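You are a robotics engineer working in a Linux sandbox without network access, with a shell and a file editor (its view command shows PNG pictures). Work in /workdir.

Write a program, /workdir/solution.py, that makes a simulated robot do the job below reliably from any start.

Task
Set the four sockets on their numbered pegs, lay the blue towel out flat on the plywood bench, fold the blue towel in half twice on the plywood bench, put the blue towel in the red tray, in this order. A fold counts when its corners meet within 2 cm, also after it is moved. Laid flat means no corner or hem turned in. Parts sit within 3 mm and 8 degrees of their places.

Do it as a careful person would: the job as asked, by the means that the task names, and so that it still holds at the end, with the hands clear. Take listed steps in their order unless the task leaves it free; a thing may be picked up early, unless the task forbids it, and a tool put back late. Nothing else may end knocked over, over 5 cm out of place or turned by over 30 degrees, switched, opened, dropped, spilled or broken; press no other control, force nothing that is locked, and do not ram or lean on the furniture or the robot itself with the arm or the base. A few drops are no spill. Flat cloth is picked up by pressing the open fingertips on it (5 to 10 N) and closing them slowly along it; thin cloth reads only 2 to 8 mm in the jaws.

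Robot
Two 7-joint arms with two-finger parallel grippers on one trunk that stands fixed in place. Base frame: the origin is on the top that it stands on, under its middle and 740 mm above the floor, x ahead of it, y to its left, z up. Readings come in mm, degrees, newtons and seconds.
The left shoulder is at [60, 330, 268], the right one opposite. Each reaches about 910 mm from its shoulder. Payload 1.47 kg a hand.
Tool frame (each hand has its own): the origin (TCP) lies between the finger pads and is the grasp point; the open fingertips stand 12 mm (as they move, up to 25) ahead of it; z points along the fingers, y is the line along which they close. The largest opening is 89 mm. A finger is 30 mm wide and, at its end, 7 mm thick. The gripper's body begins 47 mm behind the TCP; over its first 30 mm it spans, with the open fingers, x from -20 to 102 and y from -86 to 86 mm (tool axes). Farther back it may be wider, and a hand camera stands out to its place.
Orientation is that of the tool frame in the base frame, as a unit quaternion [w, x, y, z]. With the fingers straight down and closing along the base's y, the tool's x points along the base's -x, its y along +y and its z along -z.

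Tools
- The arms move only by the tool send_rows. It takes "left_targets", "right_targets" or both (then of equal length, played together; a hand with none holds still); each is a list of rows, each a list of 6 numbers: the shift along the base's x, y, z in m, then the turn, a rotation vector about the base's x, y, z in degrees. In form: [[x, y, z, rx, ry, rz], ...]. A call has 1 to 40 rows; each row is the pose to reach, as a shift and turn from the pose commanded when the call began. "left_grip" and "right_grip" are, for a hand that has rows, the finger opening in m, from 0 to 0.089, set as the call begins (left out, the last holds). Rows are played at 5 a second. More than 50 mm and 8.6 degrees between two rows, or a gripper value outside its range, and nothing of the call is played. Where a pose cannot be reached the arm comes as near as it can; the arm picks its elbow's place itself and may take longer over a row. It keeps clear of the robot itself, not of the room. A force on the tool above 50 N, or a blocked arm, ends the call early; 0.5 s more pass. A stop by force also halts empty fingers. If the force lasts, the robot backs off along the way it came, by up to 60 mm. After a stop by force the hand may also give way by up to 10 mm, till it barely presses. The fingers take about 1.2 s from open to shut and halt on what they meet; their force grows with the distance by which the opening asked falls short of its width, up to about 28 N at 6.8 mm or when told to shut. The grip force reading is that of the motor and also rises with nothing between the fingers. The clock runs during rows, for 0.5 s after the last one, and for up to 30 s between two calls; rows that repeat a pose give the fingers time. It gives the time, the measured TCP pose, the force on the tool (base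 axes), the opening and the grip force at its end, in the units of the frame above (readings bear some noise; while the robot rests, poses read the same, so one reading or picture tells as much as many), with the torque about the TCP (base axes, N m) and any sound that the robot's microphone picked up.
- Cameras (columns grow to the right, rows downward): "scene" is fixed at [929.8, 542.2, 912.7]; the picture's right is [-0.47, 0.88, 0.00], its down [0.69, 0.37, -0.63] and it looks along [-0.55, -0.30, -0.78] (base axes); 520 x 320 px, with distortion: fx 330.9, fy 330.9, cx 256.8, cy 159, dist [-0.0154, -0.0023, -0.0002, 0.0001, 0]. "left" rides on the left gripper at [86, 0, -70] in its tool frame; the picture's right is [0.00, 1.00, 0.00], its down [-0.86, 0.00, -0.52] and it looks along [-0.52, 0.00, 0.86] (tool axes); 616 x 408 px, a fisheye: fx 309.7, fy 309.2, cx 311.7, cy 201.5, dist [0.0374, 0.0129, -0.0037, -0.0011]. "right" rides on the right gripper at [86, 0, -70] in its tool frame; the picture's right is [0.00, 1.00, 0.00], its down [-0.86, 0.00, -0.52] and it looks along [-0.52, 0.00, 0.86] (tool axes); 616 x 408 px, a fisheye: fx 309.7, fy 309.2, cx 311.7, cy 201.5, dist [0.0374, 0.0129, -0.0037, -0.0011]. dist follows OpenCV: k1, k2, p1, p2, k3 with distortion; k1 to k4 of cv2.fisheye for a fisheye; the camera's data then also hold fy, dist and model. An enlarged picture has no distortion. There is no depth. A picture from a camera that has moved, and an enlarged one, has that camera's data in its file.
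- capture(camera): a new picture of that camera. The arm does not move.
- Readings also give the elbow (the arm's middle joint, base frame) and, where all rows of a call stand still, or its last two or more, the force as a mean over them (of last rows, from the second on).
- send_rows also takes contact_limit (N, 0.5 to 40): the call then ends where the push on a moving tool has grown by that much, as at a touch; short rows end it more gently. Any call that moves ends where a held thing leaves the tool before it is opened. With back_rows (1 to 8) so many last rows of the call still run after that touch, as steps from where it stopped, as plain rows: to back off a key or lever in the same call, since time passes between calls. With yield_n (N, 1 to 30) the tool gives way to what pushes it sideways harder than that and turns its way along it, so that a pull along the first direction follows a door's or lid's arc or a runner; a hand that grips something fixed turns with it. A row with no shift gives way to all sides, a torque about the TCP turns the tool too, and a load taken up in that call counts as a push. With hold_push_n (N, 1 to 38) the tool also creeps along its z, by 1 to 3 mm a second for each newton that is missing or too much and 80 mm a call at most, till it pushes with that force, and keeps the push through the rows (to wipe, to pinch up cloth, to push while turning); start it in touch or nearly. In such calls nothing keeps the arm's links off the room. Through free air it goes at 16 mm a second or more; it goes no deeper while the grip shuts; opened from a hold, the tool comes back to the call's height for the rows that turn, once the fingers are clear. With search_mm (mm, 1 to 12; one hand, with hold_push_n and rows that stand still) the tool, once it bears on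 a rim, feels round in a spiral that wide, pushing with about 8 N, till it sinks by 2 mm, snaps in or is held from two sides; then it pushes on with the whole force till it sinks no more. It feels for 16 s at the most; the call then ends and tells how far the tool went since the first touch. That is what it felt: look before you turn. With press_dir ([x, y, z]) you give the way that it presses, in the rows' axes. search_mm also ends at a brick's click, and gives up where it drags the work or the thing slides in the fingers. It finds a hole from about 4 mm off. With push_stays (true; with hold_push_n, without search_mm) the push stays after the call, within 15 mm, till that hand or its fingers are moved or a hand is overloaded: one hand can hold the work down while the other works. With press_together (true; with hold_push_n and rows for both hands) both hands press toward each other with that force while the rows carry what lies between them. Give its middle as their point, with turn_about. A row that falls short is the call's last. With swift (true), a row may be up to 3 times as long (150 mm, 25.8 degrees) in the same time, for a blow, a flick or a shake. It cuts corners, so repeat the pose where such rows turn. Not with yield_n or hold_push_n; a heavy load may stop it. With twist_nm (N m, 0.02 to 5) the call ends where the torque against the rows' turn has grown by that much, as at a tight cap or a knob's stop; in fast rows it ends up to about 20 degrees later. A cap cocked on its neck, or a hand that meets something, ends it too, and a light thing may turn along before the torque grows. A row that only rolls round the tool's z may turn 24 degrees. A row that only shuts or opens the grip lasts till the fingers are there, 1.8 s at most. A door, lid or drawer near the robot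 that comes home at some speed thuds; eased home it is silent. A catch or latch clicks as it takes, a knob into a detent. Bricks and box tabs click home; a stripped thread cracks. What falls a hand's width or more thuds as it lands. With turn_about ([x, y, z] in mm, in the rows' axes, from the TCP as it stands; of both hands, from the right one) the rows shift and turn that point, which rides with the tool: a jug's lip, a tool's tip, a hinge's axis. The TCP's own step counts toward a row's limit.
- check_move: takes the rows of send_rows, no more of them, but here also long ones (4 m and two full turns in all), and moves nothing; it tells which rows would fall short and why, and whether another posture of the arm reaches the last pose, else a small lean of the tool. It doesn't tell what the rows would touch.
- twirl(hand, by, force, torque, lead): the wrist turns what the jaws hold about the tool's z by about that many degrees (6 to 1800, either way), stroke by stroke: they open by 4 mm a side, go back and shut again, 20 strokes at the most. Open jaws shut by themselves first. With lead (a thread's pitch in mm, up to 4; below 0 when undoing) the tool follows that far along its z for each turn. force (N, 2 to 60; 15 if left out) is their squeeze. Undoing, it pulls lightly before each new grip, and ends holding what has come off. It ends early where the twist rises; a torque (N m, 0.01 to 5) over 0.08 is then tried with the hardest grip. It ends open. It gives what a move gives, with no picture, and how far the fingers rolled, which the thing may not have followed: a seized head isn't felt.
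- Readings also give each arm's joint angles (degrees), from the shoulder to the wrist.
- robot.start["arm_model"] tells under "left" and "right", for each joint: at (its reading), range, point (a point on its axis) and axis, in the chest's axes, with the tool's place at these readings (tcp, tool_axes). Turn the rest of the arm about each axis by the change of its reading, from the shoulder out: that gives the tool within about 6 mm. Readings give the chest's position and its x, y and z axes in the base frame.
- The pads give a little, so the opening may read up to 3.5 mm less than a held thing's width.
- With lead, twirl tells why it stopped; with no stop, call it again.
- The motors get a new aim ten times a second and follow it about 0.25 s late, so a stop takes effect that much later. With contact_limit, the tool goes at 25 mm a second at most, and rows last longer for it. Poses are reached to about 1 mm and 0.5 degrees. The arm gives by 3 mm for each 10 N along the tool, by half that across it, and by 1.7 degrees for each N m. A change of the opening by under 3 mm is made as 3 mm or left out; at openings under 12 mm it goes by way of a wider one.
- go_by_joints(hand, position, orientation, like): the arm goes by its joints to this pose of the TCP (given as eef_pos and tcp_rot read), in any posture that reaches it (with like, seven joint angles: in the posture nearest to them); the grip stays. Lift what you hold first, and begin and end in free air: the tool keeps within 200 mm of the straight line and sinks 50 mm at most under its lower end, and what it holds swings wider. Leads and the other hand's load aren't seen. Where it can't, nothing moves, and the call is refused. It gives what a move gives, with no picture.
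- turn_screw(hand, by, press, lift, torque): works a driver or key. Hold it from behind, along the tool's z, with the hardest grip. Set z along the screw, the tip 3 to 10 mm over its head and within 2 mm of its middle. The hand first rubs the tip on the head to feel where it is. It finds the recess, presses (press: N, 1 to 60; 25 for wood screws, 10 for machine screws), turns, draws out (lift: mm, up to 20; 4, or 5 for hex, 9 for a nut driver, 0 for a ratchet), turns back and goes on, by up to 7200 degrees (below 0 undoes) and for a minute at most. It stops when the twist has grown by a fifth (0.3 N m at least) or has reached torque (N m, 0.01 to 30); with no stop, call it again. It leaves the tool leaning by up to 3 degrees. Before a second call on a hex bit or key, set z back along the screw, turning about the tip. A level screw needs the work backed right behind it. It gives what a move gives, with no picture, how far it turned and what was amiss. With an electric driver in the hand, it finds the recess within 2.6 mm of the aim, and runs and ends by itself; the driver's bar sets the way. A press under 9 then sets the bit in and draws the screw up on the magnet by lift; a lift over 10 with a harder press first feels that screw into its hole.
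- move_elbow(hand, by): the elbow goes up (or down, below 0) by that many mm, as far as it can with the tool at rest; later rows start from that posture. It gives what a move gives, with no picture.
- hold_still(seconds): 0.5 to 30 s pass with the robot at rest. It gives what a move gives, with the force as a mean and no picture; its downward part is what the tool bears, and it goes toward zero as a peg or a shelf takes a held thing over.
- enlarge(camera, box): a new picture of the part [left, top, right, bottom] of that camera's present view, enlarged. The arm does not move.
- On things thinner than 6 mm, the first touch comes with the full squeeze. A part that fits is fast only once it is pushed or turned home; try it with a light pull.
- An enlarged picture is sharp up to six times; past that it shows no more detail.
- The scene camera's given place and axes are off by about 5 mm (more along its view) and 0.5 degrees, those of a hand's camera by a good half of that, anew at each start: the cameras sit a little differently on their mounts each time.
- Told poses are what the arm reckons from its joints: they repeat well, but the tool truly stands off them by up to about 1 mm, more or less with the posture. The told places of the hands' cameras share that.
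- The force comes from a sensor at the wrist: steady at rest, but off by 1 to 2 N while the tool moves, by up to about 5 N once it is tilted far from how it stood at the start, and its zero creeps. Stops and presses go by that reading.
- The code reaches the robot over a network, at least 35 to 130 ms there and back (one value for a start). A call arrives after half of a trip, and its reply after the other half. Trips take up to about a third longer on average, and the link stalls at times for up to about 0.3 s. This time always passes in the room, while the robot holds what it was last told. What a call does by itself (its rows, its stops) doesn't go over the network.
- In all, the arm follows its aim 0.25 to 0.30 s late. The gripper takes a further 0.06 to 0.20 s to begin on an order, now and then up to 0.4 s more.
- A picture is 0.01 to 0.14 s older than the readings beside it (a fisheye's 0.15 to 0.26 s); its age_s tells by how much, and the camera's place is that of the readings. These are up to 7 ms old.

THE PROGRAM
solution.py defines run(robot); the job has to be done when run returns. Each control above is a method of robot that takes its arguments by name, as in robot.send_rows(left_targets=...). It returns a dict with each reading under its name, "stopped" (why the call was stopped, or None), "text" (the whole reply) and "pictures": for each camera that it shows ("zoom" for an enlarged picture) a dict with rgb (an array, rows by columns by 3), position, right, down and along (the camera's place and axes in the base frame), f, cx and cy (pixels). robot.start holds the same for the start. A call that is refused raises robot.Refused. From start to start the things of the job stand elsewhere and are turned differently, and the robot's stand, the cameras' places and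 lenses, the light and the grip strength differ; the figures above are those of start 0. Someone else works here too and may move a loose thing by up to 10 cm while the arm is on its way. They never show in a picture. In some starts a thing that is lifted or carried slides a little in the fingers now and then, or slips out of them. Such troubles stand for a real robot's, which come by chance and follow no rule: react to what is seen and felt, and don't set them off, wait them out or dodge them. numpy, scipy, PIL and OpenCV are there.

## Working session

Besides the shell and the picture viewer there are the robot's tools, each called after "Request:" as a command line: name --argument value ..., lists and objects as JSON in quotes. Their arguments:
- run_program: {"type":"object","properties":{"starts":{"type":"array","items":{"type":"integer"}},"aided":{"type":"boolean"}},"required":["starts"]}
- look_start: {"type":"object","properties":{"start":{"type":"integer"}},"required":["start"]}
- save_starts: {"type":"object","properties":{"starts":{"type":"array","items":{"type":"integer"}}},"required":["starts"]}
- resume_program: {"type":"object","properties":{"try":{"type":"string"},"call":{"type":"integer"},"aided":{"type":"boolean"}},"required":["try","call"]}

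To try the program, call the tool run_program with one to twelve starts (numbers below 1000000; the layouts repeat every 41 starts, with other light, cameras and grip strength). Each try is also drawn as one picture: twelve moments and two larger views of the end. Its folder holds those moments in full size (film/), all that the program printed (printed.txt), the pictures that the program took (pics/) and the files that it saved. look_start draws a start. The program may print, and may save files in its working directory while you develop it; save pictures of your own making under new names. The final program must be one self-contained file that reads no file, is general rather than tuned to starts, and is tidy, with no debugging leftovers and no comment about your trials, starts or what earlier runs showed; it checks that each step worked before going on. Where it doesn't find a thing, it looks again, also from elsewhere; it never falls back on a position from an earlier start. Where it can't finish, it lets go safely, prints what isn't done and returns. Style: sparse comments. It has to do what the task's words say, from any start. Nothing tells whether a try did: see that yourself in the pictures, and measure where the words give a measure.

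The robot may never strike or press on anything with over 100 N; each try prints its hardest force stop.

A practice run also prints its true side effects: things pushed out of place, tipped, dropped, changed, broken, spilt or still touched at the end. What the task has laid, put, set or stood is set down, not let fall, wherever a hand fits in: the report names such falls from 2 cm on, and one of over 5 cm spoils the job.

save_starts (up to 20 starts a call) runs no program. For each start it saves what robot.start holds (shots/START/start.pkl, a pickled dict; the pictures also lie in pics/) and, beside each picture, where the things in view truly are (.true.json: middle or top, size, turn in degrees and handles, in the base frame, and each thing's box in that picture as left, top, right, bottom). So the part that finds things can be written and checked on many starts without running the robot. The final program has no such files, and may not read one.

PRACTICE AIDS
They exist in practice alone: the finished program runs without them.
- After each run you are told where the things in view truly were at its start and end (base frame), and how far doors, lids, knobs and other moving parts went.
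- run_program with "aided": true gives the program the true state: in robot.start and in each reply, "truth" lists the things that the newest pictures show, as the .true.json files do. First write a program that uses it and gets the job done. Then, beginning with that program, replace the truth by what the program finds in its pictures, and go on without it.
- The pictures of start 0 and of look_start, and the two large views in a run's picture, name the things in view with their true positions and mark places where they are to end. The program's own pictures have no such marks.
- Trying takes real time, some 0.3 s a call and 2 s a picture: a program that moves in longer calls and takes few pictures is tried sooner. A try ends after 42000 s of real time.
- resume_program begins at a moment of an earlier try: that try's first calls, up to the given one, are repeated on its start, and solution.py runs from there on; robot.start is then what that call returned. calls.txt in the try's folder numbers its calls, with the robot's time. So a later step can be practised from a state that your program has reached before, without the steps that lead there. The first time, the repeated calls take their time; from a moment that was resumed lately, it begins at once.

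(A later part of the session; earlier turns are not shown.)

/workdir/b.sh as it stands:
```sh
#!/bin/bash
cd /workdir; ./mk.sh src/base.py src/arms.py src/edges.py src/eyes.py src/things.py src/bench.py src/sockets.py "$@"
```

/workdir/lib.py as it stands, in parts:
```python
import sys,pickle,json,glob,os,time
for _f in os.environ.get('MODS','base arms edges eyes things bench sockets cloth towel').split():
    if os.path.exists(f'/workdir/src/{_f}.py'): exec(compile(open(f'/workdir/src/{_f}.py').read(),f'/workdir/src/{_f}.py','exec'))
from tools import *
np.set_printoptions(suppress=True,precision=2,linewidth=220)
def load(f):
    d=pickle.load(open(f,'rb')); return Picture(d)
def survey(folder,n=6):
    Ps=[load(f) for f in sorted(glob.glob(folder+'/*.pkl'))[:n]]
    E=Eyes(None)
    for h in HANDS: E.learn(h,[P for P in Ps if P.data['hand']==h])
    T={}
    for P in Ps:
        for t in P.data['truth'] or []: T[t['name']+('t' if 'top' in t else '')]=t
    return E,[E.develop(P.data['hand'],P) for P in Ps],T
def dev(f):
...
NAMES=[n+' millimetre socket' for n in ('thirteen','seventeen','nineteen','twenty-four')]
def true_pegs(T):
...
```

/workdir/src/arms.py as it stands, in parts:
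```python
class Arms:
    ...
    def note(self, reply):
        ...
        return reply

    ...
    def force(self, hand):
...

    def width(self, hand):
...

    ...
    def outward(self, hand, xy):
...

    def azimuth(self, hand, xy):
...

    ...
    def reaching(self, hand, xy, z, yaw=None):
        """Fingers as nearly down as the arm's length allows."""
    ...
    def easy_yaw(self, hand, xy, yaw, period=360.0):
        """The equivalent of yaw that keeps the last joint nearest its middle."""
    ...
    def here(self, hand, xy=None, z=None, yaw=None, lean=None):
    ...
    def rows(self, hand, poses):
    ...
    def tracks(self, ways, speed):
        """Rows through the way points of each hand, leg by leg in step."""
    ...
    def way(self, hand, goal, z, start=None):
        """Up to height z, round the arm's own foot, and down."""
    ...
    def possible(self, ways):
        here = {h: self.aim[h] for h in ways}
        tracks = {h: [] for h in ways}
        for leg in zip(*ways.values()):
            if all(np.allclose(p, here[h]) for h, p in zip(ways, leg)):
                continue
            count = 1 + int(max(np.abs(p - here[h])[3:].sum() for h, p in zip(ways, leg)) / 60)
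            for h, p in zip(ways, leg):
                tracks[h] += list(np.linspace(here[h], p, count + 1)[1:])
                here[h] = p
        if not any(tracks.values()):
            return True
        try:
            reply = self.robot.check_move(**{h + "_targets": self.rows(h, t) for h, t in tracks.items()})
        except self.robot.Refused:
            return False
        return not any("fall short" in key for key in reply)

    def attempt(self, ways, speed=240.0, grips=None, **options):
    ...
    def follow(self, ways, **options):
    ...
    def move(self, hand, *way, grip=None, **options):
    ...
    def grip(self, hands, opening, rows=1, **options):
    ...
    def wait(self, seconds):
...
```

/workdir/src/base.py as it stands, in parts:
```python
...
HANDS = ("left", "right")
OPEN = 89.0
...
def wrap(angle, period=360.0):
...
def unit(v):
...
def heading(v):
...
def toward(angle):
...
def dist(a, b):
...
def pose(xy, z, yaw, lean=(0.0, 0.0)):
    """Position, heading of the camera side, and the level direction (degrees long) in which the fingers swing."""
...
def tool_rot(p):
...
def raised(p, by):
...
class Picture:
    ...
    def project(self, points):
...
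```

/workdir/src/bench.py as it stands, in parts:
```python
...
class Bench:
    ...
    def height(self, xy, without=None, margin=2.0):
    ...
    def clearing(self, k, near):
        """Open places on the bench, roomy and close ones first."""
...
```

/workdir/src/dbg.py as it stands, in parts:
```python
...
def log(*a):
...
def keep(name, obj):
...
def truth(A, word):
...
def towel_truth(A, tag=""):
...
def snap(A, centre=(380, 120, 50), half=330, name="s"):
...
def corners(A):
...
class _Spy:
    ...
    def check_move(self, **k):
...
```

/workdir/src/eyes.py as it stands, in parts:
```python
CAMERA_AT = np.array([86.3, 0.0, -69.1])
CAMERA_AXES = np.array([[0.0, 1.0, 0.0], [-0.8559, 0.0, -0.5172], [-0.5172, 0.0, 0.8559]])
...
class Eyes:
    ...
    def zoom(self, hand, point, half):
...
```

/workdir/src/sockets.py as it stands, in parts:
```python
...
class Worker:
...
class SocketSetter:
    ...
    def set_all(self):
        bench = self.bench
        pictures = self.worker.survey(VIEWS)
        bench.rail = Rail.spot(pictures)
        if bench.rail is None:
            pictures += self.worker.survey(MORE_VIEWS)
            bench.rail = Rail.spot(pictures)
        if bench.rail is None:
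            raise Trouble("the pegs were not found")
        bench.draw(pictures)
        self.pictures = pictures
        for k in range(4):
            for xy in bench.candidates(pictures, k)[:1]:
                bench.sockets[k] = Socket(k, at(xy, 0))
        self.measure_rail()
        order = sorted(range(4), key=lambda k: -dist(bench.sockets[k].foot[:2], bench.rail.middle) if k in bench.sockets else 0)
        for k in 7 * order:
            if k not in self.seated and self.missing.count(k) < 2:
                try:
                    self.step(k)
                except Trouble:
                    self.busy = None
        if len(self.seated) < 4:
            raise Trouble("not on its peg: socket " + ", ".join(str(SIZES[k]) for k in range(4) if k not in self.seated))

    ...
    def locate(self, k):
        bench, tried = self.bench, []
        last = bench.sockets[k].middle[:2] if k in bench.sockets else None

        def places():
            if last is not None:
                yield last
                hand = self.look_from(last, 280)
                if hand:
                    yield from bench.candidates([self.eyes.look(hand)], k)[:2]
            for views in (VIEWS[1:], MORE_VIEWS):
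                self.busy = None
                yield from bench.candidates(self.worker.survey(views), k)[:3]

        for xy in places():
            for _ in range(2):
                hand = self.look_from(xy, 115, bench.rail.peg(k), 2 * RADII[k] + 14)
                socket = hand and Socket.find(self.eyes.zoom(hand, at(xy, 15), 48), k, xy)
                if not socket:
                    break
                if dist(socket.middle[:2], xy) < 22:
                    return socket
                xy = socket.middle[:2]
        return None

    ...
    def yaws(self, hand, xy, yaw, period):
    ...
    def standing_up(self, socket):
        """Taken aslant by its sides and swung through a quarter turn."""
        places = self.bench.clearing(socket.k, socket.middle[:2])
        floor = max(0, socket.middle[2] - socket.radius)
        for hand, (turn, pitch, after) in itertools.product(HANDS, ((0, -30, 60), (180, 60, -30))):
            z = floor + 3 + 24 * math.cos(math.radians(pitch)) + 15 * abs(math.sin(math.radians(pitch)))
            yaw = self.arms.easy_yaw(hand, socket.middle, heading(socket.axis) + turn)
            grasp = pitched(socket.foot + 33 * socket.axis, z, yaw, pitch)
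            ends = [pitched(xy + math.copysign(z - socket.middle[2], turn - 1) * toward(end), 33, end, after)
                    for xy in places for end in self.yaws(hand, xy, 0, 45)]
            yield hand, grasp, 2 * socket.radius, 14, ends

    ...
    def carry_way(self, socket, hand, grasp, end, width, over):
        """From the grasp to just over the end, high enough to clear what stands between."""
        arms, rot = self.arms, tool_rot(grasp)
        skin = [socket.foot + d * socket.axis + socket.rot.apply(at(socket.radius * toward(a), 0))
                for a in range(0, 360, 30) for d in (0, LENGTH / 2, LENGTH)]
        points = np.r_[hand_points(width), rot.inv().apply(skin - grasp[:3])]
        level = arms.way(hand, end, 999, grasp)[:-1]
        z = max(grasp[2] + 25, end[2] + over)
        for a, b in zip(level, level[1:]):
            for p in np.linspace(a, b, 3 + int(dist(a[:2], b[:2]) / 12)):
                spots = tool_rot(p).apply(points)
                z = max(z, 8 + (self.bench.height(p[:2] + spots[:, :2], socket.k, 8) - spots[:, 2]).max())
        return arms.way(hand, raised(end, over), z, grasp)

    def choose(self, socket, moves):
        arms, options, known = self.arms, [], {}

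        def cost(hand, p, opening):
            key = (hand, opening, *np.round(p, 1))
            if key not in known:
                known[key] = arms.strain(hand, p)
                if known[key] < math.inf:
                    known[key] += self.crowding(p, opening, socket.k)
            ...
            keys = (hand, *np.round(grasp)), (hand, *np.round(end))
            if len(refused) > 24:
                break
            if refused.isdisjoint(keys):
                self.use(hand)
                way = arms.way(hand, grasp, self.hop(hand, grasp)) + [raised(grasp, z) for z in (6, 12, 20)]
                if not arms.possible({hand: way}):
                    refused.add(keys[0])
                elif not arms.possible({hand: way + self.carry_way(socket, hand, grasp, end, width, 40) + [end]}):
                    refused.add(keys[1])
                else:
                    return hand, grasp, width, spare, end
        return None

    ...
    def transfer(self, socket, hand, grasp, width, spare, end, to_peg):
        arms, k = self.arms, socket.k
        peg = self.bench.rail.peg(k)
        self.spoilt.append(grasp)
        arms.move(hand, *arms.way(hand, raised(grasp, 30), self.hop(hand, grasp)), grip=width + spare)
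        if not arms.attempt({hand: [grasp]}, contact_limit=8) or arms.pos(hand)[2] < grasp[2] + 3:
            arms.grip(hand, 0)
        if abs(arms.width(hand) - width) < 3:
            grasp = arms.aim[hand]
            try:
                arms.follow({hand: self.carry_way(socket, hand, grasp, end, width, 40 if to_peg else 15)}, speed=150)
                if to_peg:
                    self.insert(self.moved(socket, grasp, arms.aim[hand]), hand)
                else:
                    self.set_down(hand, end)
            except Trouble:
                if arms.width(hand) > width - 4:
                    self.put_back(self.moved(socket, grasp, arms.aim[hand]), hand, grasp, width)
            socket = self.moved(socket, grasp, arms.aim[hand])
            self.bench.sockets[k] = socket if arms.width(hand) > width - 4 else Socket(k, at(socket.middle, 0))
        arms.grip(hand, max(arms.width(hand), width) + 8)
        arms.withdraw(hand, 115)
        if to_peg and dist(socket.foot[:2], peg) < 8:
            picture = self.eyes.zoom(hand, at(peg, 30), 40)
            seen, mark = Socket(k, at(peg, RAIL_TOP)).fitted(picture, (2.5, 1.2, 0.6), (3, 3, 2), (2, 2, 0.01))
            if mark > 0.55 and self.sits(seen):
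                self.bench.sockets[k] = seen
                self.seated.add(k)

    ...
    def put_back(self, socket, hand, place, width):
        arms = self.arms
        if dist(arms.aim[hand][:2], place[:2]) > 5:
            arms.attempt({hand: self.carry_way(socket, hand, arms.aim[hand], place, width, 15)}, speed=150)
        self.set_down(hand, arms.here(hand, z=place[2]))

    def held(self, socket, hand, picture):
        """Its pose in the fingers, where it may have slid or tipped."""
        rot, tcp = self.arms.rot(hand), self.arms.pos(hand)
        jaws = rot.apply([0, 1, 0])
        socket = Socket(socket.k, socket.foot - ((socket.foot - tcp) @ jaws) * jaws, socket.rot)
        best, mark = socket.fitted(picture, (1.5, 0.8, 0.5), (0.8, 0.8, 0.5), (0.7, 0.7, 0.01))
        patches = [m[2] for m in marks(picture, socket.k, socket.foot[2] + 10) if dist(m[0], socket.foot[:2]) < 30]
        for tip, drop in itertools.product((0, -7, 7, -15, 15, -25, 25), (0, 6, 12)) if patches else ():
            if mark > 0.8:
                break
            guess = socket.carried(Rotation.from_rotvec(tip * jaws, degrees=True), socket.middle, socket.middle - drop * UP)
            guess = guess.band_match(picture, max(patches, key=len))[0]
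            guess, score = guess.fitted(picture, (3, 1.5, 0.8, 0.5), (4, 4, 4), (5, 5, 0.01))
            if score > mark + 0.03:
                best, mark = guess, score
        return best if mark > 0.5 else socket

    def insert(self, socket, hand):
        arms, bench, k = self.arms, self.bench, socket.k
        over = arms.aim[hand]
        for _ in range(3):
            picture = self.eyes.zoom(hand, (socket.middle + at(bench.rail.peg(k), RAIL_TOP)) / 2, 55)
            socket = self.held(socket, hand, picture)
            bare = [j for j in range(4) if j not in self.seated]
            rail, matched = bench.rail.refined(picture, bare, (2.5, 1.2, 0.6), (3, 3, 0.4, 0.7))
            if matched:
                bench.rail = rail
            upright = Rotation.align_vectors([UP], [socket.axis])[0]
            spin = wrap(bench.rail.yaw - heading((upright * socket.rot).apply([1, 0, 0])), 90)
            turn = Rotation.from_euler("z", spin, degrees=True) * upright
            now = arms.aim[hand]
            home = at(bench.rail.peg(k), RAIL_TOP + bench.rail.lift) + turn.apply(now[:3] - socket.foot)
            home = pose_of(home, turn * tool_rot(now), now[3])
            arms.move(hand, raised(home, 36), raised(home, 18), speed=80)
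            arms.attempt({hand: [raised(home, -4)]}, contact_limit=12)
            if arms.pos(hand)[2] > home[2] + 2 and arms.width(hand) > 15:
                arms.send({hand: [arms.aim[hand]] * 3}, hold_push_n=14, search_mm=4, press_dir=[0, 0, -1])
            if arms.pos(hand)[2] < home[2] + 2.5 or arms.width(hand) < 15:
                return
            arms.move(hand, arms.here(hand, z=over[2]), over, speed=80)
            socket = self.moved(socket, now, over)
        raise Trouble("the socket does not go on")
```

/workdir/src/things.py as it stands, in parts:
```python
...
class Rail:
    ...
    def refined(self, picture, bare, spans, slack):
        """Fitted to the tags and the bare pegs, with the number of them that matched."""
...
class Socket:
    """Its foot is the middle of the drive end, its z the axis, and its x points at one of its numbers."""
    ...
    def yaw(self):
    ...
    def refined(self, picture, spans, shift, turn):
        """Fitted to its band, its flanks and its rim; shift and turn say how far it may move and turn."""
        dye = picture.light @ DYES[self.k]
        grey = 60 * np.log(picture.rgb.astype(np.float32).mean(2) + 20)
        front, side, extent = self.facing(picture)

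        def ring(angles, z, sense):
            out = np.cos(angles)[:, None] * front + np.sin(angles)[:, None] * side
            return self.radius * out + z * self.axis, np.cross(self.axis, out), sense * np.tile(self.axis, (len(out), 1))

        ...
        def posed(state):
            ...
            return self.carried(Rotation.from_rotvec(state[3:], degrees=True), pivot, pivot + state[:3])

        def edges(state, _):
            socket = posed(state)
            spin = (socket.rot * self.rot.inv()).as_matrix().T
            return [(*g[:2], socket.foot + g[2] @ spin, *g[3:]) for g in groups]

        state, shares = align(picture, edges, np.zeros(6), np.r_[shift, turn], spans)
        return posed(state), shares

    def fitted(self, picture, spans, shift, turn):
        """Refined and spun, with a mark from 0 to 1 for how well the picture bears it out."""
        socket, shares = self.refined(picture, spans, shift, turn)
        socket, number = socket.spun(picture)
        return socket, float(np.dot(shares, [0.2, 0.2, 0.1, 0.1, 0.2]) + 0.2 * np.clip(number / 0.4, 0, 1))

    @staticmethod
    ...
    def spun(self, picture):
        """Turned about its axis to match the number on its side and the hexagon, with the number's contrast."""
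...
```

View /workdir/tmp/m.png

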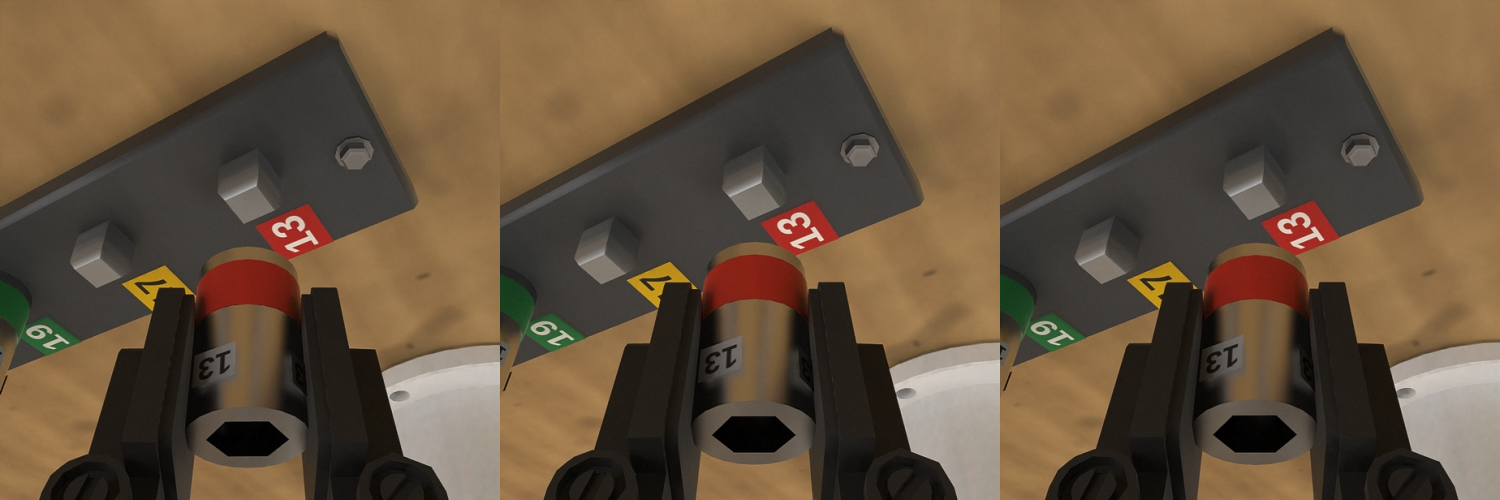

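```bash
cd /workdir && python3 - <<'E'
def sub(f, a, b):
    s=open(f).read(); assert s.count(a)==1, (f,a,s.count(a)); open(f,'w').write(s.replace(a,b))
T='src/things.py'; S='src/sockets.py'; A='src/arms.py'
sub(T,'''        """Fitted to its band, its flanks and its rim; shift and turn say how far it may move and turn."""''',
'''        """Fitted to its band, flanks and rim, with a mark from 0 to 1; shift and turn say how far it may stray."""''')
sub(T,"        return posed(state), shares\n","        return posed(state), float(np.dot(shares, [2, 2, 1, 1, 2]) / 8)\n")
sub(T,'''        """Refined and spun, with a mark from 0 to 1 for how well the picture bears it out."""
        socket, shares = self.refined(picture, spans, shift, turn)
        socket, number = socket.spun(picture)
        return socket, float(np.dot(shares, [0.2, 0.2, 0.1, 0.1, 0.2]) + 0.2 * np.clip(number / 0.4, 0, 1))
''','''        socket, mark = self.refined(picture, spans, shift, turn)
        socket, number = socket.spun(picture)
        return socket, float(0.8 * mark + 0.2 * np.clip(number / 0.4, 0, 1))
''')
sub(S,"best, mark = socket.fitted(picture, (1.5, 0.8, 0.5)","best, mark = socket.refined(picture, (1.5, 0.8, 0.5)")
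sub(S,"guess, score = guess.fitted(picture, (3, 1.5, 0.8, 0.5), (4, 4, 4), (5, 5, 0.01))","guess, score = guess.refined(picture, (3, 1.5, 0.8, 0.5), (4, 4, 4), (5, 5, 0.01))")
sub(S,"        for _ in range(3):\n            picture = self.eyes.zoom(hand, (socket.middle","        for _ in range(2):\n            picture = self.eyes.zoom(hand, (socket.middle")
sub(S,"for k in 7 * order:","for k in 12 * order:")
s=open(S).read()
a=s.index('        level = arms.way(hand, end, 999'); b=s.index('    def choose(')
s=s[:a]+'''        level = arms.way(hand, end, 999, grasp)[:-1]
        path = level[:1]
        for a, b in zip(level, level[1:]):
            legs = math.ceil(max(dist(a[:2], b[:2]) / 30, (abs(b[3] - a[3]) + dist(a[4:], b[4:])) / 8.3, 1))
            path += list(np.linspace(a, b, 3 * legs + 1)[1:])
        heights = []
        for p in path:
            spots, margin = tool_rot(p).apply(points), min(8, 2 + min(dist(p[:2], q[:2]) for q in (grasp, end)) / 3)
            heights.append(10 + (self.bench.height(p[:2] + spots[:, :2], socket.k, margin) - spots[:, 2]).max())
        heights = ndimage.maximum_filter1d(heights, 7)[::3]
        heights[0], heights[-1] = max(heights[0], grasp[2] + 8), max(heights[-1], end[2] + over)
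        heights = np.minimum(np.maximum.accumulate(heights), np.maximum.accumulate(heights[::-1])[::-1])
        return [raised(p, z - p[2]) for p, z in zip(path[::3], heights)] + [raised(end, over)]

'''+s[b:]
s=s.replace('"""From the grasp to just over the end, high enough to clear what stands between."""','"""From the grasp to just over the end, no higher than it takes to clear what stands between."""')
s=s.replace("40 if to_peg else 15","40 if to_peg else 8").replace("place, width, 15)","place, width, 8)")
s=s.replace("self.carry_way(socket, hand, grasp, end, width, 40) + [end]","self.carry_way(socket, hand, grasp, end, width, 20) + [end]")
s=s.replace('''        places = self.bench.clearing(socket.k, socket.middle[:2])
        floor = max(0, socket.middle[2] - socket.radius)
        for hand, (turn, pitch, after) in itertools.product(HANDS, ((0, -30, 60), (180, 60, -30))):
''','''        floor = max(0, socket.middle[2] - socket.radius)
        for hand, (turn, pitch, after) in itertools.product(HANDS, ((0, -30, 60), (180, 60, -30))):
            afar = self.arms.shoulder[hand][:2] + 470 * self.arms.outward(hand, socket.middle)
            places = self.bench.clearing(socket.k, socket.middle[:2])[:3] + self.bench.clearing(socket.k, afar)[:4]
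''')
open(S,'w').write(s)
sub(A,'''        try:
            reply = self.robot.check_move(**{h + "_targets": self.rows(h, t) for h, t in tracks.items()})
''','''        picks = np.unique(np.linspace(0, max(map(len, tracks.values())) - 1, 40).round().astype(int))
        try:
            reply = self.robot.check_move(**{h + "_targets": self.rows(h, np.array(t)[picks]) for h, t in tracks.items()})
''')
E
cat > t_x.py <<'E'
from lib import *
import re
class FA:
    def __init__(s,P): s.P=P
    def rot(s,h): return tool_rot(s.P.data['aim'])
    def pos(s,h): return s.P.data['tcp']
for run in sorted(glob.glob('runs/022_*')):
    for m in re.finditer(r'#(\d+) cpu\S+ held \(S(\d)\(\[([^\]]*)\] tilt \S+ yaw (\S+)\)', open(run+'/log.txt').read()):
        n,k=int(m[1]),int(m[2]); P=dev(glob.glob(f'{run}/{n:03d}_*.pkl')[0])
        so=Socket(k,[float(v) for v in m[3].split()],Rotation.from_euler('z',float(m[4]),degrees=True))
        S=SocketSetter.__new__(SocketSetter); S.arms=FA(P)
        t=[t for t in P.data['truth'] if t['name']==NAMES[k]]
        r=S.held(so,'x',P)
        print(run[9:],n,k,round(so.refined(P,(1.5,.8,.5),(.8,.8,.5),(.7,.7,.01))[1],2),(r.middle-t[0]['centre']).round(1),round(r.tilt,1),t[0]['tilt'],round(wrap(r.yaw()-t[0]['yaw'],90)),end=' | ')
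E
python3 t_x.py
```

```text
start1 9 3 0.85 [-0.3 -1.1 -1.2] 0.2 0 0 | start1 12 1 0.85 [-0.1 -0.3 -0.1] 0.8 0 0 | start1 15 0 0.84 [-0.4 -1.  -0.6] 0.5 0 1 | start1 18 2 0.83 [ 0.2 -0.7 -1. ] 0.1 0 -1 | start12 9 0 0.85 [ 0.1 -0.7 -0.1] 0.3 0 1 | start12 12 1 0.86 [-0.1 -0.6 -0.9] 1.0 0 -2 | start12 15 2 0.87 [ 0.6 -1.5 -1. ] 0.3 0 1 | start12 18 3 0.83 [-1.1 -1.2 -0.8] 0.6 2 -2 | start17 9 2 0.8 [-2.8 -1.1 -1.3] 0.8 0 0 | start17 12 1 0.89 [-0.3 -0.  -0.8] 0.5 1 0 | start17 15 3 0.91 [-1.2 -1.  -0.6] 0.4 0 0 | start17 18 0 0.86 [-1.1  0.  -0.5] 0.7 0 0 | start2 9 2 0.86 [-1.  -0.4 -0.5] 0.7 0 1 | start2 14 0 0.87 [-1.1  1.2 -0.7] 0.4 0 -1 | start2 31 3 0.85 [-1.5  0.2  0.2] 0.1 0 0 | start2 37 1 0.84 [-0.9  0.6 -0.6] 0.6 0 -1 | start21 9 1 0.88 [ 0.5 -0.4 -0.7] 0.6 0 1 | start21 12 3 0.94 [-1.9  0.8 -0.9] 0.3 0 0 | start21 15 2 0.82 [-0.6 -0.3 -0.4] 0.2 0 -2 | start24 9 3 0.92 [ 0.2 -1.7 -0.7] 0.7 1 -5 | start24 12 1 0.87 [ 0.2 -0.8 -0.8] 0.6 0 0 | start24 16 0 0.81 [-0.3 -1.4 -0.6] 0.5 0 0 | start24 25 2 0.16 [-1.  -1.6 -0.1] 0.8 1 -2 | start30 9 0 0.88 [-0.9 -0.3 -0.7] 0.6 0 -1 | start30 12 1 0.85 [ 0.4 -0.8  0.5] 0.9 0 1 | start30 15 2 0.83 [-1.  -0.6 -1.1] 0.5 0 0 | start30 18 3 0.89 [-1.2 -1.2 -0.5] 0.2 0 0 | start7 9 2 0.94 [-0.1 -0.9 -1.1] 0.4 0 0 | start7 12 0 0.87 [-0.2 -0.3 -0.2] 0.7 0 0 | start7 13 0 0.85 [-0.9  0.3 -0.3] 1.5 1 -23 | start7 14 0 0.88 [-1.   0.  -0.3] 2.1 2 -23 | start7 16 1 0.88 [ 0.  -1.  -0.3] 0.8 0 0 | start7 19 3 0.87 [ 0.8 -1.1 -0.8] 0.4 0 0 | start7 33 0 0.76 [-1.4 -1.8 -1.4] 0.0 0 -1 | 
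```

```bash
cd /workdir && ls runs/01[0-2]*/ runs/012*/pics | head -80; cat exp/e8.py | head -70; ls exp; cat runs/012*/solution.py | tail -60
```

```text
runs/010_start1/:
calls.txt
film
film.png
log.txt
pics
printed.txt
solution.py

runs/010_start12/:
calls.txt
film
film.png
log.txt
pics
printed.txt
solution.py

runs/010_start4/:
calls.txt
film
film.png
log.txt
pics
printed.txt
solution.py

runs/011_start1/:
calls.txt
film
film.png
log.txt
pics
printed.txt
solution.py

runs/012_start1/:
001_top.pkl
calls.txt
film
film.png
log.txt
pics
printed.txt
solution.py

runs/012_start1/pics:
056_scene.json
056_scene.png
057_zoom.json
057_zoom.png
062_zoom.json
062_zoom.png
064_left.json
064_left.png
def run(robot):
    A = Arms(robot)
    L, R = HANDS
    A.move(L, A.here(L, [330, 400], z=300))
    h = R
    b = truth(A, "bench")[0]
    socks = truth(A, "socket")
    offs = [(0, 0, 0, 0), (1.2, 0, 0, 15), (0, 0, 5, 0), (1.5, 1.5, 0, 25)]
    for k, s in enumerate(socks):
        c = np.array(s["centre"][:2]); dia = s["size"][0]
        dx, dy, dyaw, pitch = offs[k]
        yaw = A.easy_yaw(h, c, s["yaw"], 90)
        tilt = lambda xy, z, yaw: pose(xy, z, yaw, -pitch*toward(yaw))
        A.move(h, A.here(h, z=130), tilt(c, 130, yaw+20), tilt(c, 100, yaw+20), grip=OPEN)
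        P = A.look(h); zoom_at(A, h, P, at(c, 20), 35, f"hover{k}")
        A.move(h, tilt(c, 90, yaw), tilt(c, 36, yaw), grip=dia+16)
        A.grip(h, 0); brief(A, h, "grasp")
        A.move(h, tilt(c, 100, yaw))
        P = A.look(h); zoom_at(A, h, P, A.pos(h)-[0,0,15], 35, f"held{k}")
        peg = bench_xy(A, -402, -140+(k-1.5)*52)
        yaw2 = A.easy_yaw(h, peg, b["yaw"], 90)
        A.move(h, tilt(peg, 100, yaw2), tilt(peg, 36+25+28, yaw2))
        P = A.look(h); keep(f"full{k}", P); zoom_at(A, h, P, A.pos(h)-[0,0,35], 60, f"over{k}")
        log(truth(A, "socket"))
        peg = peg + [dx, dy]; yaw2 += dyaw
        A.move(h, tilt(peg, 36+29, yaw2)); brief(A, h, "above")
        for z in (24, 22, 20, 18, 16, 14, 12, 10):
            r = A.attempt({h: [tilt(peg, 36+z, yaw2)]}, contact_limit=12); brief(A, h, f"z{z} {bool(r)}")
            if r: break
        if A.pos(h)[2] > 36+14:
            r = A.note(robot.send_rows(right_targets=[[0]*6]*3, hold_push_n=12, search_mm=4, press_dir=[0,0,-1])); A.settle(h); brief(A, h, "search"); log([(k, v) for k, v in r.items() if not k.startswith(("left_", "right_", "chest")) and k not in ("t", "text", "truth", "pictures")])
        A.grip(h, dia+12)
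        A.move(h, A.here(h, z=110))
        P = A.look(h); zoom_at(A, h, P, at(peg, 30), 35, f"set{k}")
        log([t for t in truth(A, "socket") if t["name"] == s["name"]], peg)
e10.py
e11.py
e12.py
e2.py
e3.py
e4.py
e5.py
e6.py
e7.py
e8.py
e9.py
prim.py
    print(*a, file=_log, flush=True)
def keep(name, obj):
    _n[0] += 1
    if isinstance(obj, Picture):
        obj = obj.data
    pickle.dump(obj, open(f"{_n[0]:03d}_{name}.pkl", "wb"))
def truth(A, word):
    return [t for t in A.now.get("truth", []) if word in t["name"]]
def brief(A, hand, tag=""):
    log(tag, hand[0], "t", A.now["t"], A.pos(hand), A.aim[hand][3:].round(), "F", A.force(hand), "w", A.width(hand), A.now[hand+"_grip_force"], "q", A.joints(hand).round().astype(int), "ez", A.now[hand+"_elbow"][2])
def towel_truth(A, tag=""):
    for t in truth(A, "towel"):
        log(tag, "towel", np.array(t["own_corners"]).astype(int).tolist(), t["lies_open"], t["top_z"])
def snap(A, centre=(380, 120, 50), half=330, name="s"):
    if not hasattr(A, "scene0"):
        A.scene0 = Picture(A.robot.start["pictures"]["scene"]) if "scene" in A.robot.start.get("pictures", {}) else A.look("scene")
    p = A.scene0
    uv = p.project(np.array(centre, float)); r = half * p.f[0] / dist(centre, p.pos)
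    z = A.zoom("scene", [max(0, uv[0]-r), max(0, uv[1]-r), min(p.w, uv[0]+r), min(p.h, uv[1]+r)])
    towel_truth(A, name)
    return z
def corners(A):
    return np.array(truth(A, "towel")[0]["own_corners"])


def pinch(A, h, xy, cdir, opening=40, yaw=None, push=7):
    if yaw is None: yaw = A.easy_yaw(h, xy, cdir + 90, 180)
    z = max(A.pos(h)[2], 130)
    A.move(h, A.here(h, z=z), pose(xy, 130, yaw), pose(xy, 45, yaw), grip=opening)
    A.attempt({h: [pose(xy, 20, yaw)]}, contact_limit=4)
    A.grip(h, 0, rows=2, hold_push_n=push); brief(A, h, "pinched")
    A.grip(h, 0)
def tension(A, e, limit=3.0, step=5, most=20):
    L, R = HANDS
    for i in range(most):
        A.follow({L: [A.here(L, A.aim[L][:2]+e*step)], R: [A.here(R, A.aim[R][:2]-e*step)]})
        f = (A.force(R)-A.force(L))[:2] @ e / 2
        log("span", round(dist(A.pos(L), A.pos(R))), round(f, 1), A.width(L), A.width(R))
        if f > limit: break


def top(A, h, xy, yaw=None, z=430):
    if yaw is None: yaw = A.azimuth(h, xy)
    p = pose(xy, z, yaw, 25*toward(yaw))
    p[:2] -= tool_rot(p).apply([86, 0, -70])[:2] - 50*toward(yaw)
    A.move(h, A.here(h, z=max(200, A.aim[h][2])), p, grip=OPEN)
    P = A.look(h); keep("top", P); towel_truth(A, "top")
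def run(robot):
    A = Arms(robot) if "arm_model" in robot.start else None
    L, R = HANDS
    n = toward(35)
    A.follow({h: [A.reaching(h, A.aim[h][:2]+n*k, z) for k, z in ((30,340),(30,290),(-150,100),(-170,30))] for h in HANDS}, speed=150); brief(A, L); brief(A, R)
    snap(A)
    A.grip(HANDS, 40)
    A.follow({h: [A.here(h, z=200)] for h in HANDS})
    A.move(R, pose([330, -380], 250, 0))
    snap(A)
    top(A, L, [420, 150])
```

```bash
cd /workdir && python3 tools.py tmp/m.png 4 400 runs/010_start1/pics/*zoom.png runs/011_start1/pics/*zoom.png runs/012_start1/pics/*zoom.png runs/012_start1/pics/064_left.png; cat runs/01[012]_start1/log.txt | grep towel | cut -c1-150; tail -42 runs/010_start1/solution.py; tail -32 runs/011_start1/solution.py
```

```text
s towel [[435, -49, 306], [506, -94, 86], [488, 34, 172], [404, -47, 509]] 0.13 544.0
s towel [[307, 156, 10], [547, 72, 5], [362, 247, 1], [226, 375, 1]] 0.44 35.0
s towel [[307, 156, 10], [539, 88, 0], [363, 246, 1], [226, 375, 1]] 0.44 34.0
s towel [[346, 202, 83], [476, -100, 299], [404, 45, 109], [278, 288, 278]] 0.21 323.0
s towel [[266, 172, 3], [598, -56, 4], [347, 40, 1], [403, 356, 13]] 0.55 31.0
s towel [[271, 172, 3], [598, -56, 4], [349, 35, 1], [393, 367, 1]] 0.57 28.0
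s towel [[328, 324, 324], [572, -18, 324], [556, -52, 64], [326, 329, 43]] 0.1 335.0
s towel [[188, 226, 9], [431, -113, 6], [584, -19, -32], [374, 360, 1]] 0.73 28.0
s towel [[169, 219, 12], [448, -101, 3], [583, -23, -32], [373, 359, 1]] 0.77 29.0
top towel [[169, 219, 12], [448, -101, 3], [583, -23, -32], [373, 359, 1]] 0.77 29.0
    z = max(A.pos(h)[2], 130)
    A.move(h, A.here(h, z=z), pose(xy, 130, yaw), pose(xy, 45, yaw), grip=opening)
    A.attempt({h: [pose(xy, 20, yaw)]}, contact_limit=4)
    A.grip(h, 0, rows=2, hold_push_n=push); brief(A, h, "pinched")
    A.grip(h, 0)
def tension(A, e, limit=3.0, step=5, most=20):
    L, R = HANDS
    for i in range(most):
        A.follow({L: [A.here(L, A.aim[L][:2]+e*step)], R: [A.here(R, A.aim[R][:2]-e*step)]})
        f = (A.force(R)-A.force(L))[:2] @ e / 2
        log("span", round(dist(A.pos(L), A.pos(R))), round(f, 1), A.width(L), A.width(R))
        if f > limit: break


def run(robot):
    A = Arms(robot)
    L, R = HANDS
    A.move(R, pose([330, -380], 250, 0))
    tw = truth(A, "towel")[0]
    C = corners(A); mid = np.array(tw["centre"][:2])
    k = int(np.argmax(np.linalg.norm(C[:, :2]-mid, axis=1)))
    d = unit(mid - C[k, :2])
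    pinch(A, L, C[k, :2] + 18*d, heading(d))
    a = np.array([300, 330]); b = np.array([440, -40])
    A.move(L, A.here(L, z=150), A.here(L, [380, 140], 450), A.here(L, b, 540, lean=45*A.outward(L, b))); brief(A, L)
    A.wait(1); snap(A, (380, 140, 250))
    A.move(L, A.here(L, b+[0,10], 490), A.here(L, a+[-20,60], 40, lean=[0,0]), speed=150); brief(A, L)
    snap(A)
    C = corners(A); j = (k+2) % 4
    d = unit(A.pos(L)[:2] - C[j, :2])
    pinch(A, R, C[j, :2] + 18*d, heading(d))
    snap(A)
    D = 400
    m = np.array([400, 100]); e = toward(110)
    A.follow({L: [A.here(L, z=150), A.here(L, m+e*D/2, 330)], R: [A.here(R, z=150), A.here(R, m-e*D/2, 330)]}, speed=150); brief(A, L); brief(A, R)
    tension(A, e, 1.5)
    snap(A, (380, 140, 200))
    n = toward(20)
    A.follow({h: [A.here(h, A.aim[h][:2]-n*130, 300), A.here(h, A.aim[h][:2]-n*130, 270), A.here(h, A.aim[h][:2]+n*130, 35)] for h in HANDS}, speed=150); brief(A, L); brief(A, R)
    snap(A)


        if f > limit: break


def top(A, h, xy, yaw=None, z=430):
    if yaw is None: yaw = A.azimuth(h, xy)
    p = pose(xy, z, yaw, 25*toward(yaw))
    p[:2] -= tool_rot(p).apply([86, 0, -70])[:2] - 50*toward(yaw)
    A.move(h, A.here(h, z=max(200, A.aim[h][2])), p, grip=OPEN)
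    P = A.look(h); keep("top", P); towel_truth(A, "top")
def run(robot):
    A = Arms(robot) if "arm_model" in robot.start else None
    L, R = HANDS
    A.grip(L, 40); A.move(L, A.here(L, z=130))
    snap(A)
    C = corners(A)
    d = unit(unit(C[1, :2]-C[0, :2]) + unit(C[3, :2]-C[0, :2]))
    pinch(A, L, C[0, :2] + 18*d, heading(d))
    D = 340
    m = np.array([450, 150]); e = toward(125)
    A.follow({L: [A.here(L, z=150), A.here(L, m+e*D/2, 350)], R: [A.here(R, z=150), A.here(R, m-e*D/2, 350)]}, speed=150); brief(A, L); brief(A, R)
    tension(A, e, 1.0)
    snap(A, (380, 140, 200))
    n = toward(35)
    A.follow({h: [A.here(h, A.aim[h][:2]+n*60, 340), A.here(h, A.aim[h][:2]+n*60, 290), A.here(h, A.aim[h][:2]-n*150, 100), A.here(h, A.aim[h][:2]-n*170, 30)] for h in HANDS}, speed=150); brief(A, L); brief(A, R)
    snap(A)
    A.grip(HANDS, 40)
    A.follow({h: [A.here(h, z=200)] for h in HANDS})
    A.move(R, pose([330, -380], 250, 0))
    snap(A)
    top(A, L, [420, 150])
```

View /workdir/tmp/m.png

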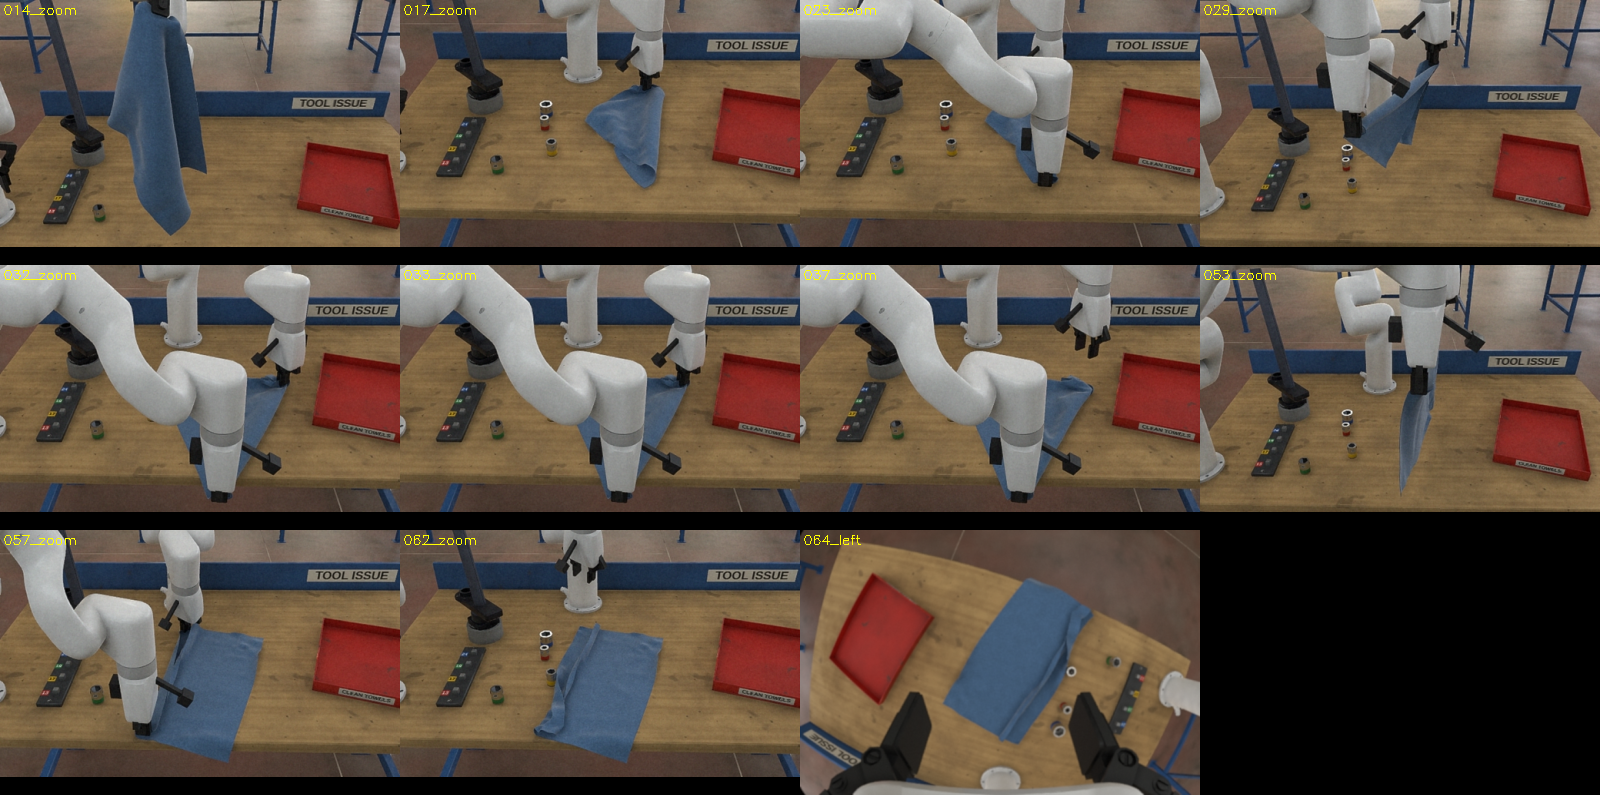

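```bash
cd /workdir && cat > exp/prim.py <<'E'
L, R = HANDS
def pinch(A, h, xy, cdir, opening=40, yaw=None, push=7, z0=130):
    if yaw is None: yaw = A.easy_yaw(h, xy, cdir + 90, 180)
    z = max(A.pos(h)[2], z0)
    A.move(h, A.here(h, z=z), pose(xy, z0, yaw), pose(xy, 45, yaw), grip=opening)
    A.attempt({h: [pose(xy, 20, yaw)]}, contact_limit=4)
    A.grip(h, 0, rows=2, hold_push_n=push)
    A.grip(h, 0)
def pinch2(A, spots, opening=40, push=7, z0=100):
    """spots: hand -> (xy, yaw)"""
    A.follow({h: [A.here(h, z=max(A.aim[h][2], z0)), pose(xy, z0, yaw), pose(xy, 38, yaw)] for h, (xy, yaw) in spots.items()}, grips={h: opening for h in spots})
    for h, (xy, yaw) in spots.items():
        A.attempt({h: [pose(xy, 20, yaw)]}, contact_limit=4)
        A.grip(h, 0, rows=2, hold_push_n=push)
    A.grip(list(spots), 0)
def taut(A, most=60, limit=2.5):
    e = unit(A.aim[L][:2] - A.aim[R][:2])
    r = A.attempt({L: [A.here(L, A.aim[L][:2] + e * most / 2)], R: [A.here(R, A.aim[R][:2] - e * most / 2)]}, contact_limit=limit)
    log("span", round(dist(A.pos(L), A.pos(R))), A.force(L), A.force(R), A.width(L), A.width(R), bool(r))
def both(A, mid, e, span, z, yaws=None):
    return {h: A.reaching(h, mid + s * e * span / 2, z, None if yaws is None else yaws[h]) for h, s in ((L, 1), (R, -1))}
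def shift2(A, moves, speed=150):
    A.follow({h: [A.reaching(h, A.aim[h][:2] + d, z) for d, z in moves] for h in HANDS}, speed=speed)
def overhead(A, h, xy, z=400, yaw=None, name="top"):
    if yaw is None: yaw = A.azimuth(h, xy)
    p = pose(xy, z, yaw, 22 * toward(yaw))
    p[:2] -= tool_rot(p).apply([86, 0, -70])[:2] - 30 * toward(yaw)
    A.move(h, A.here(h, z=max(200, A.aim[h][2])), p, grip=OPEN)
    shot(A, h, name)
def shot(A, h, name="", point=None, half=80):
    A.wait(0.5)
    if point is None:
        r = A.note(A.robot.capture(camera=h)); d = r["pictures"][h]
    else:
        rot = A.rot(h); view = Picture(dict(rgb=np.zeros((408, 616, 3)), position=A.pos(h) + rot.apply(CAMERA_AT), right=rot.apply(CAMERA_AXES[0]), down=rot.apply(CAMERA_AXES[1]), along=rot.apply(CAMERA_AXES[2]), f=309.7, cx=311.7, cy=201.5, model="fisheye", dist=[0.0374, 0.0129, -0.0037, -0.0011]))
        reach = min(max(30, half * 310 / dist(point, view.pos)), 200)
        u, v = np.clip(view.project(point), reach, [616 - reach, 408 - reach])
        d = A.note(A.robot.enlarge(camera=h, box=[int(k) for k in (u - reach, v - reach, u + reach, v + reach)]))["pictures"]["zoom"]
    keep(name, dict(d, truth=A.now.get("truth"), hand=h)); towel_truth(A, name)
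E
cat > exp/e13.py <<'E'
def run(robot):
    W = Worker(robot); A = W.arms
    view = lambda z=100: snap(A, (320, 0, z), 360)
    A.move(R, A.here(R, z=200), pose((330, -380), 250, 0))
    view()
    tw = truth(A, "towel")[0]; C = corners(A); mid = np.array(tw["centre"][:2])
    O = np.array(tw["corners"])[:, :2]
    tip = O[np.argmax(O[:, 1] + 0.5 * O[:, 0])]
    k = int(np.argmin(np.linalg.norm(C[:, :2] - tip, axis=1)))
    d = unit(mid - C[k, :2])
    pinch(A, L, C[k, :2] + 15 * d, heading(d))
    A.move(L, A.here(L, z=150), A.reaching(L, (340, 60), 450, -40), A.reaching(L, (340, -130), 530, -40)); A.wait(1); view(250)
    A.move(L, A.reaching(L, (340, -60), 490), A.reaching(L, (340, 240), 200), speed=150); view()
    C = corners(A); j = int(np.argmin(C[:, 1]))
    d = unit(A.pos(L)[:2] - C[j, :2])
    pinch(A, R, C[j, :2] + 18 * d, heading(d))
    e = np.array([0, 1.0])
    g = both(A, np.array([470, 0.]), e, 420, 290)
    A.follow({h: [A.here(h, z=max(150, A.aim[h][2])), g[h]] for h in HANDS}, speed=150)
    taut(A, 120); view(150)
    shift2(A, [(np.array([-30, 0]), 250), (np.array([-280, 0]), 40)]); view()
    A.grip(L, 40); A.move(L, A.here(L, z=130)); overhead(A, L, (330, 60))
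    C = corners(A); far = np.linalg.norm(C[:, :2] - C[j, :2], axis=1); log(far)
    i = min(((j + 1) % 4, (j + 3) % 4), key=lambda i: abs(far[i] - 435))
    d = unit(unit(C[(i + 1) % 4, :2] - C[i, :2]) + unit(C[(i + 3) % 4, :2] - C[i, :2]))
    pinch(A, L, C[i, :2] + 18 * d, heading(d))
    g = both(A, np.array([130, 0.]) + [40, 0], e, 370, 320)
    A.follow({h: [A.here(h, z=150), g[h]] for h in HANDS}, speed=150)
    taut(A, 80); view(150)
E
./b.sh src/dbg.py exp/prim.py exp/e13.py; tail -1 runs/022_start17/calls.txt
```

```text
89 105.7 s enlarge
```

Request:
resume_program --try "runs/022_start17" --call 89 --aided true

```text
start 17: the program crashed; ended at 153 s after 27 calls; force stops 0; side effects: shop towel is still touched; picture: runs/023_start17/film.png
truly, at the start (base frame, mm): thirteen millimetre socket middle [343.0, -196.0, 19.0], turned -128.0 degrees; seventeen millimetre socket middle [368.0, -134.0, 19.0], turned 174.0 degrees; nineteen millimetre socket middle [84.0, -220.0, 19.0], turned 65.0 degrees; twenty-four millimetre socket middle [267.0, -134.0, 19.0], turned -107.0 degrees; blue towel middle [312.0, 106.0, 16.0], its own corners [[297.0, 49.0, 1.0], [398.0, 173.0, 1.0], [345.0, 195.0, 23.0], [218.0, 18.0, 1.0]], 24% lying open; plywood bench top [150.0, 100.0, 0.0], turned 90.0 degrees; red tray top [301.0, 484.0, 4.0], turned 102.0 degrees
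truly, at the end (base frame, mm): thirteen millimetre socket middle [369.0, -302.0, 31.0], turned -180.0 degrees; seventeen millimetre socket middle [316.0, -302.0, 31.0], turned 179.0 degrees; nineteen millimetre socket middle [265.0, -302.0, 31.0], turned 0.0 degrees; twenty-four millimetre socket middle [213.0, -302.0, 31.0], turned -90.0 degrees; blue towel middle [222.0, 27.0, 6.0], its own corners [[428.0, -89.0, 8.0], [255.0, 246.0, 24.0], [157.0, 198.0, 47.0], [184.0, -210.0, 14.0]], 62% lying open; plywood bench top [150.0, 100.0, 0.0], turned 90.0 degrees; red tray top [301.0, 484.0, 4.0], turned 102.0 degrees; red tray middle [301.0, 484.0, 15.0], turned 102.0 degrees
Traceback (most recent call last):
  File "solution.py", line 1366, in run
    pinch(A, L, C[i, :2] + 18 * d, heading(d))
    ~~~~~^^^^^^^^^^^^^^^^^^^^^^^^^^^^^^^^^^^^^
  File "solution.py", line 1304, in pinch
    A.move(h, A.here(h, z=z), pose(xy, z0, yaw), pose(xy, 45, yaw), grip=opening)
    ~~~~~~^^^^^^^^^^^^^^^^^^^^^^^^^^^^^^^^^^^^^^^^^^^^^^^^^^^^^^^^^^^^^^^^^^^^^^^
  File "solution.py", line 347, in move
    self.follow({hand: list(way)}, grips=None if grip is None else {hand: grip}, **options)
    ~~~~~~~~~~~^^^^^^^^^^^^^^^^^^^^^^^^^^^^^^^^^^^^^^^^^^^^^^^^^^^^^^^^^^^^^^^^^^^^^^^^^^^^
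  File "solution.py", line 344, in follow
    raise Trouble("a move was cut short: " + halt)
<run_path>.Trouble: a move was cut short: left hand out of reach, approached as far as the arm can
```

```bash
cd /workdir; cat > show.sh <<'E'
#!/bin/bash
# show.sh [cols size] : montage of the newest run's pictures, and its short log
cd /workdir; d=${3:-$(ls -d runs/* | tail -1)}; echo $d; tail -1 $d/calls.txt
python3 tools.py tmp/m.png ${1:-4} ${2:-400} $(ls $d/pics/*.png | grep -v _scene)
grep -vE "^    ?\{|^     \{|HALT stopped in row . \((left|right) hand\): the force" $d/log.txt | cut -c1-${W:-190}; cat $d/printed.txt | tail -8
E
chmod +x show.sh; ./show.sh
```

```text
runs/023_start17
116 153.1 s send_rows
s towel [[297, 49, 1], [398, 173, 1], [345, 195, 23], [218, 18, 1]] 0.24 50.0
s towel [[347, -148, 190], [394, -133, 427], [338, -131, 529], [365, -198, 120]] 0.1 529.0
s towel [[359, 86, 1], [376, 255, 88], [339, 239, 198], [347, -16, 2]] 0.28 198.0
span 399 [ 1.  -7.2  0.1] [-0.3  7.7  0.3] 4.8 2.5 True
s towel [[516, -69, 61], [499, 200, 176], [468, 198, 291], [467, -201, 263]] 0.24 291.0
s towel [[414, -49, 9], [252, 255, 22], [192, 195, 43], [187, -202, 17]] 0.53 46.0
   HALT left hand out of reach, approached as far as the arm can {'left': 40}  l t 144.3 [197.4 188.2  44.7] [-39.  -9.   9.] F [ 0.4 -0.1  0.1] w 39.5 0.2 q [ 44 -22   2 172   2  43   6] ez
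top towel [[428, -89, 8], [255, 246, 24], [157, 198, 47], [184, -209, 14]] 0.62 47.0
[271.9 460.5 407.9   0. ]
   HALT left hand out of reach, approached as far as the arm can {'left': 40}  l t 153.1 [163.3 202.4  60.3] [-120.    0.    0.] F [0.5 0.  0. ] w 40.3 0.1 q [  97 -116  -81  182  -80  115  
LOW ELBOW left [144.2, 589.1, 149.0] [  96.9 -115.6  -81.1  181.5  -80.4  115.4  -21.9]
    A.move(h, A.here(h, z=z), pose(xy, z0, yaw), pose(xy, 45, yaw), grip=opening)
    ~~~~~~^^^^^^^^^^^^^^^^^^^^^^^^^^^^^^^^^^^^^^^^^^^^^^^^^^^^^^^^^^^^^^^^^^^^^^^
  File "solution.py", line 347, in move
    self.follow({hand: list(way)}, grips=None if grip is None else {hand: grip}, **options)
    ~~~~~~~~~~~^^^^^^^^^^^^^^^^^^^^^^^^^^^^^^^^^^^^^^^^^^^^^^^^^^^^^^^^^^^^^^^^^^^^^^^^^^^^
  File "solution.py", line 344, in follow
    raise Trouble("a move was cut short: " + halt)
<run_path>.Trouble: a move was cut short: left hand out of reach, approached as far as the arm can
```

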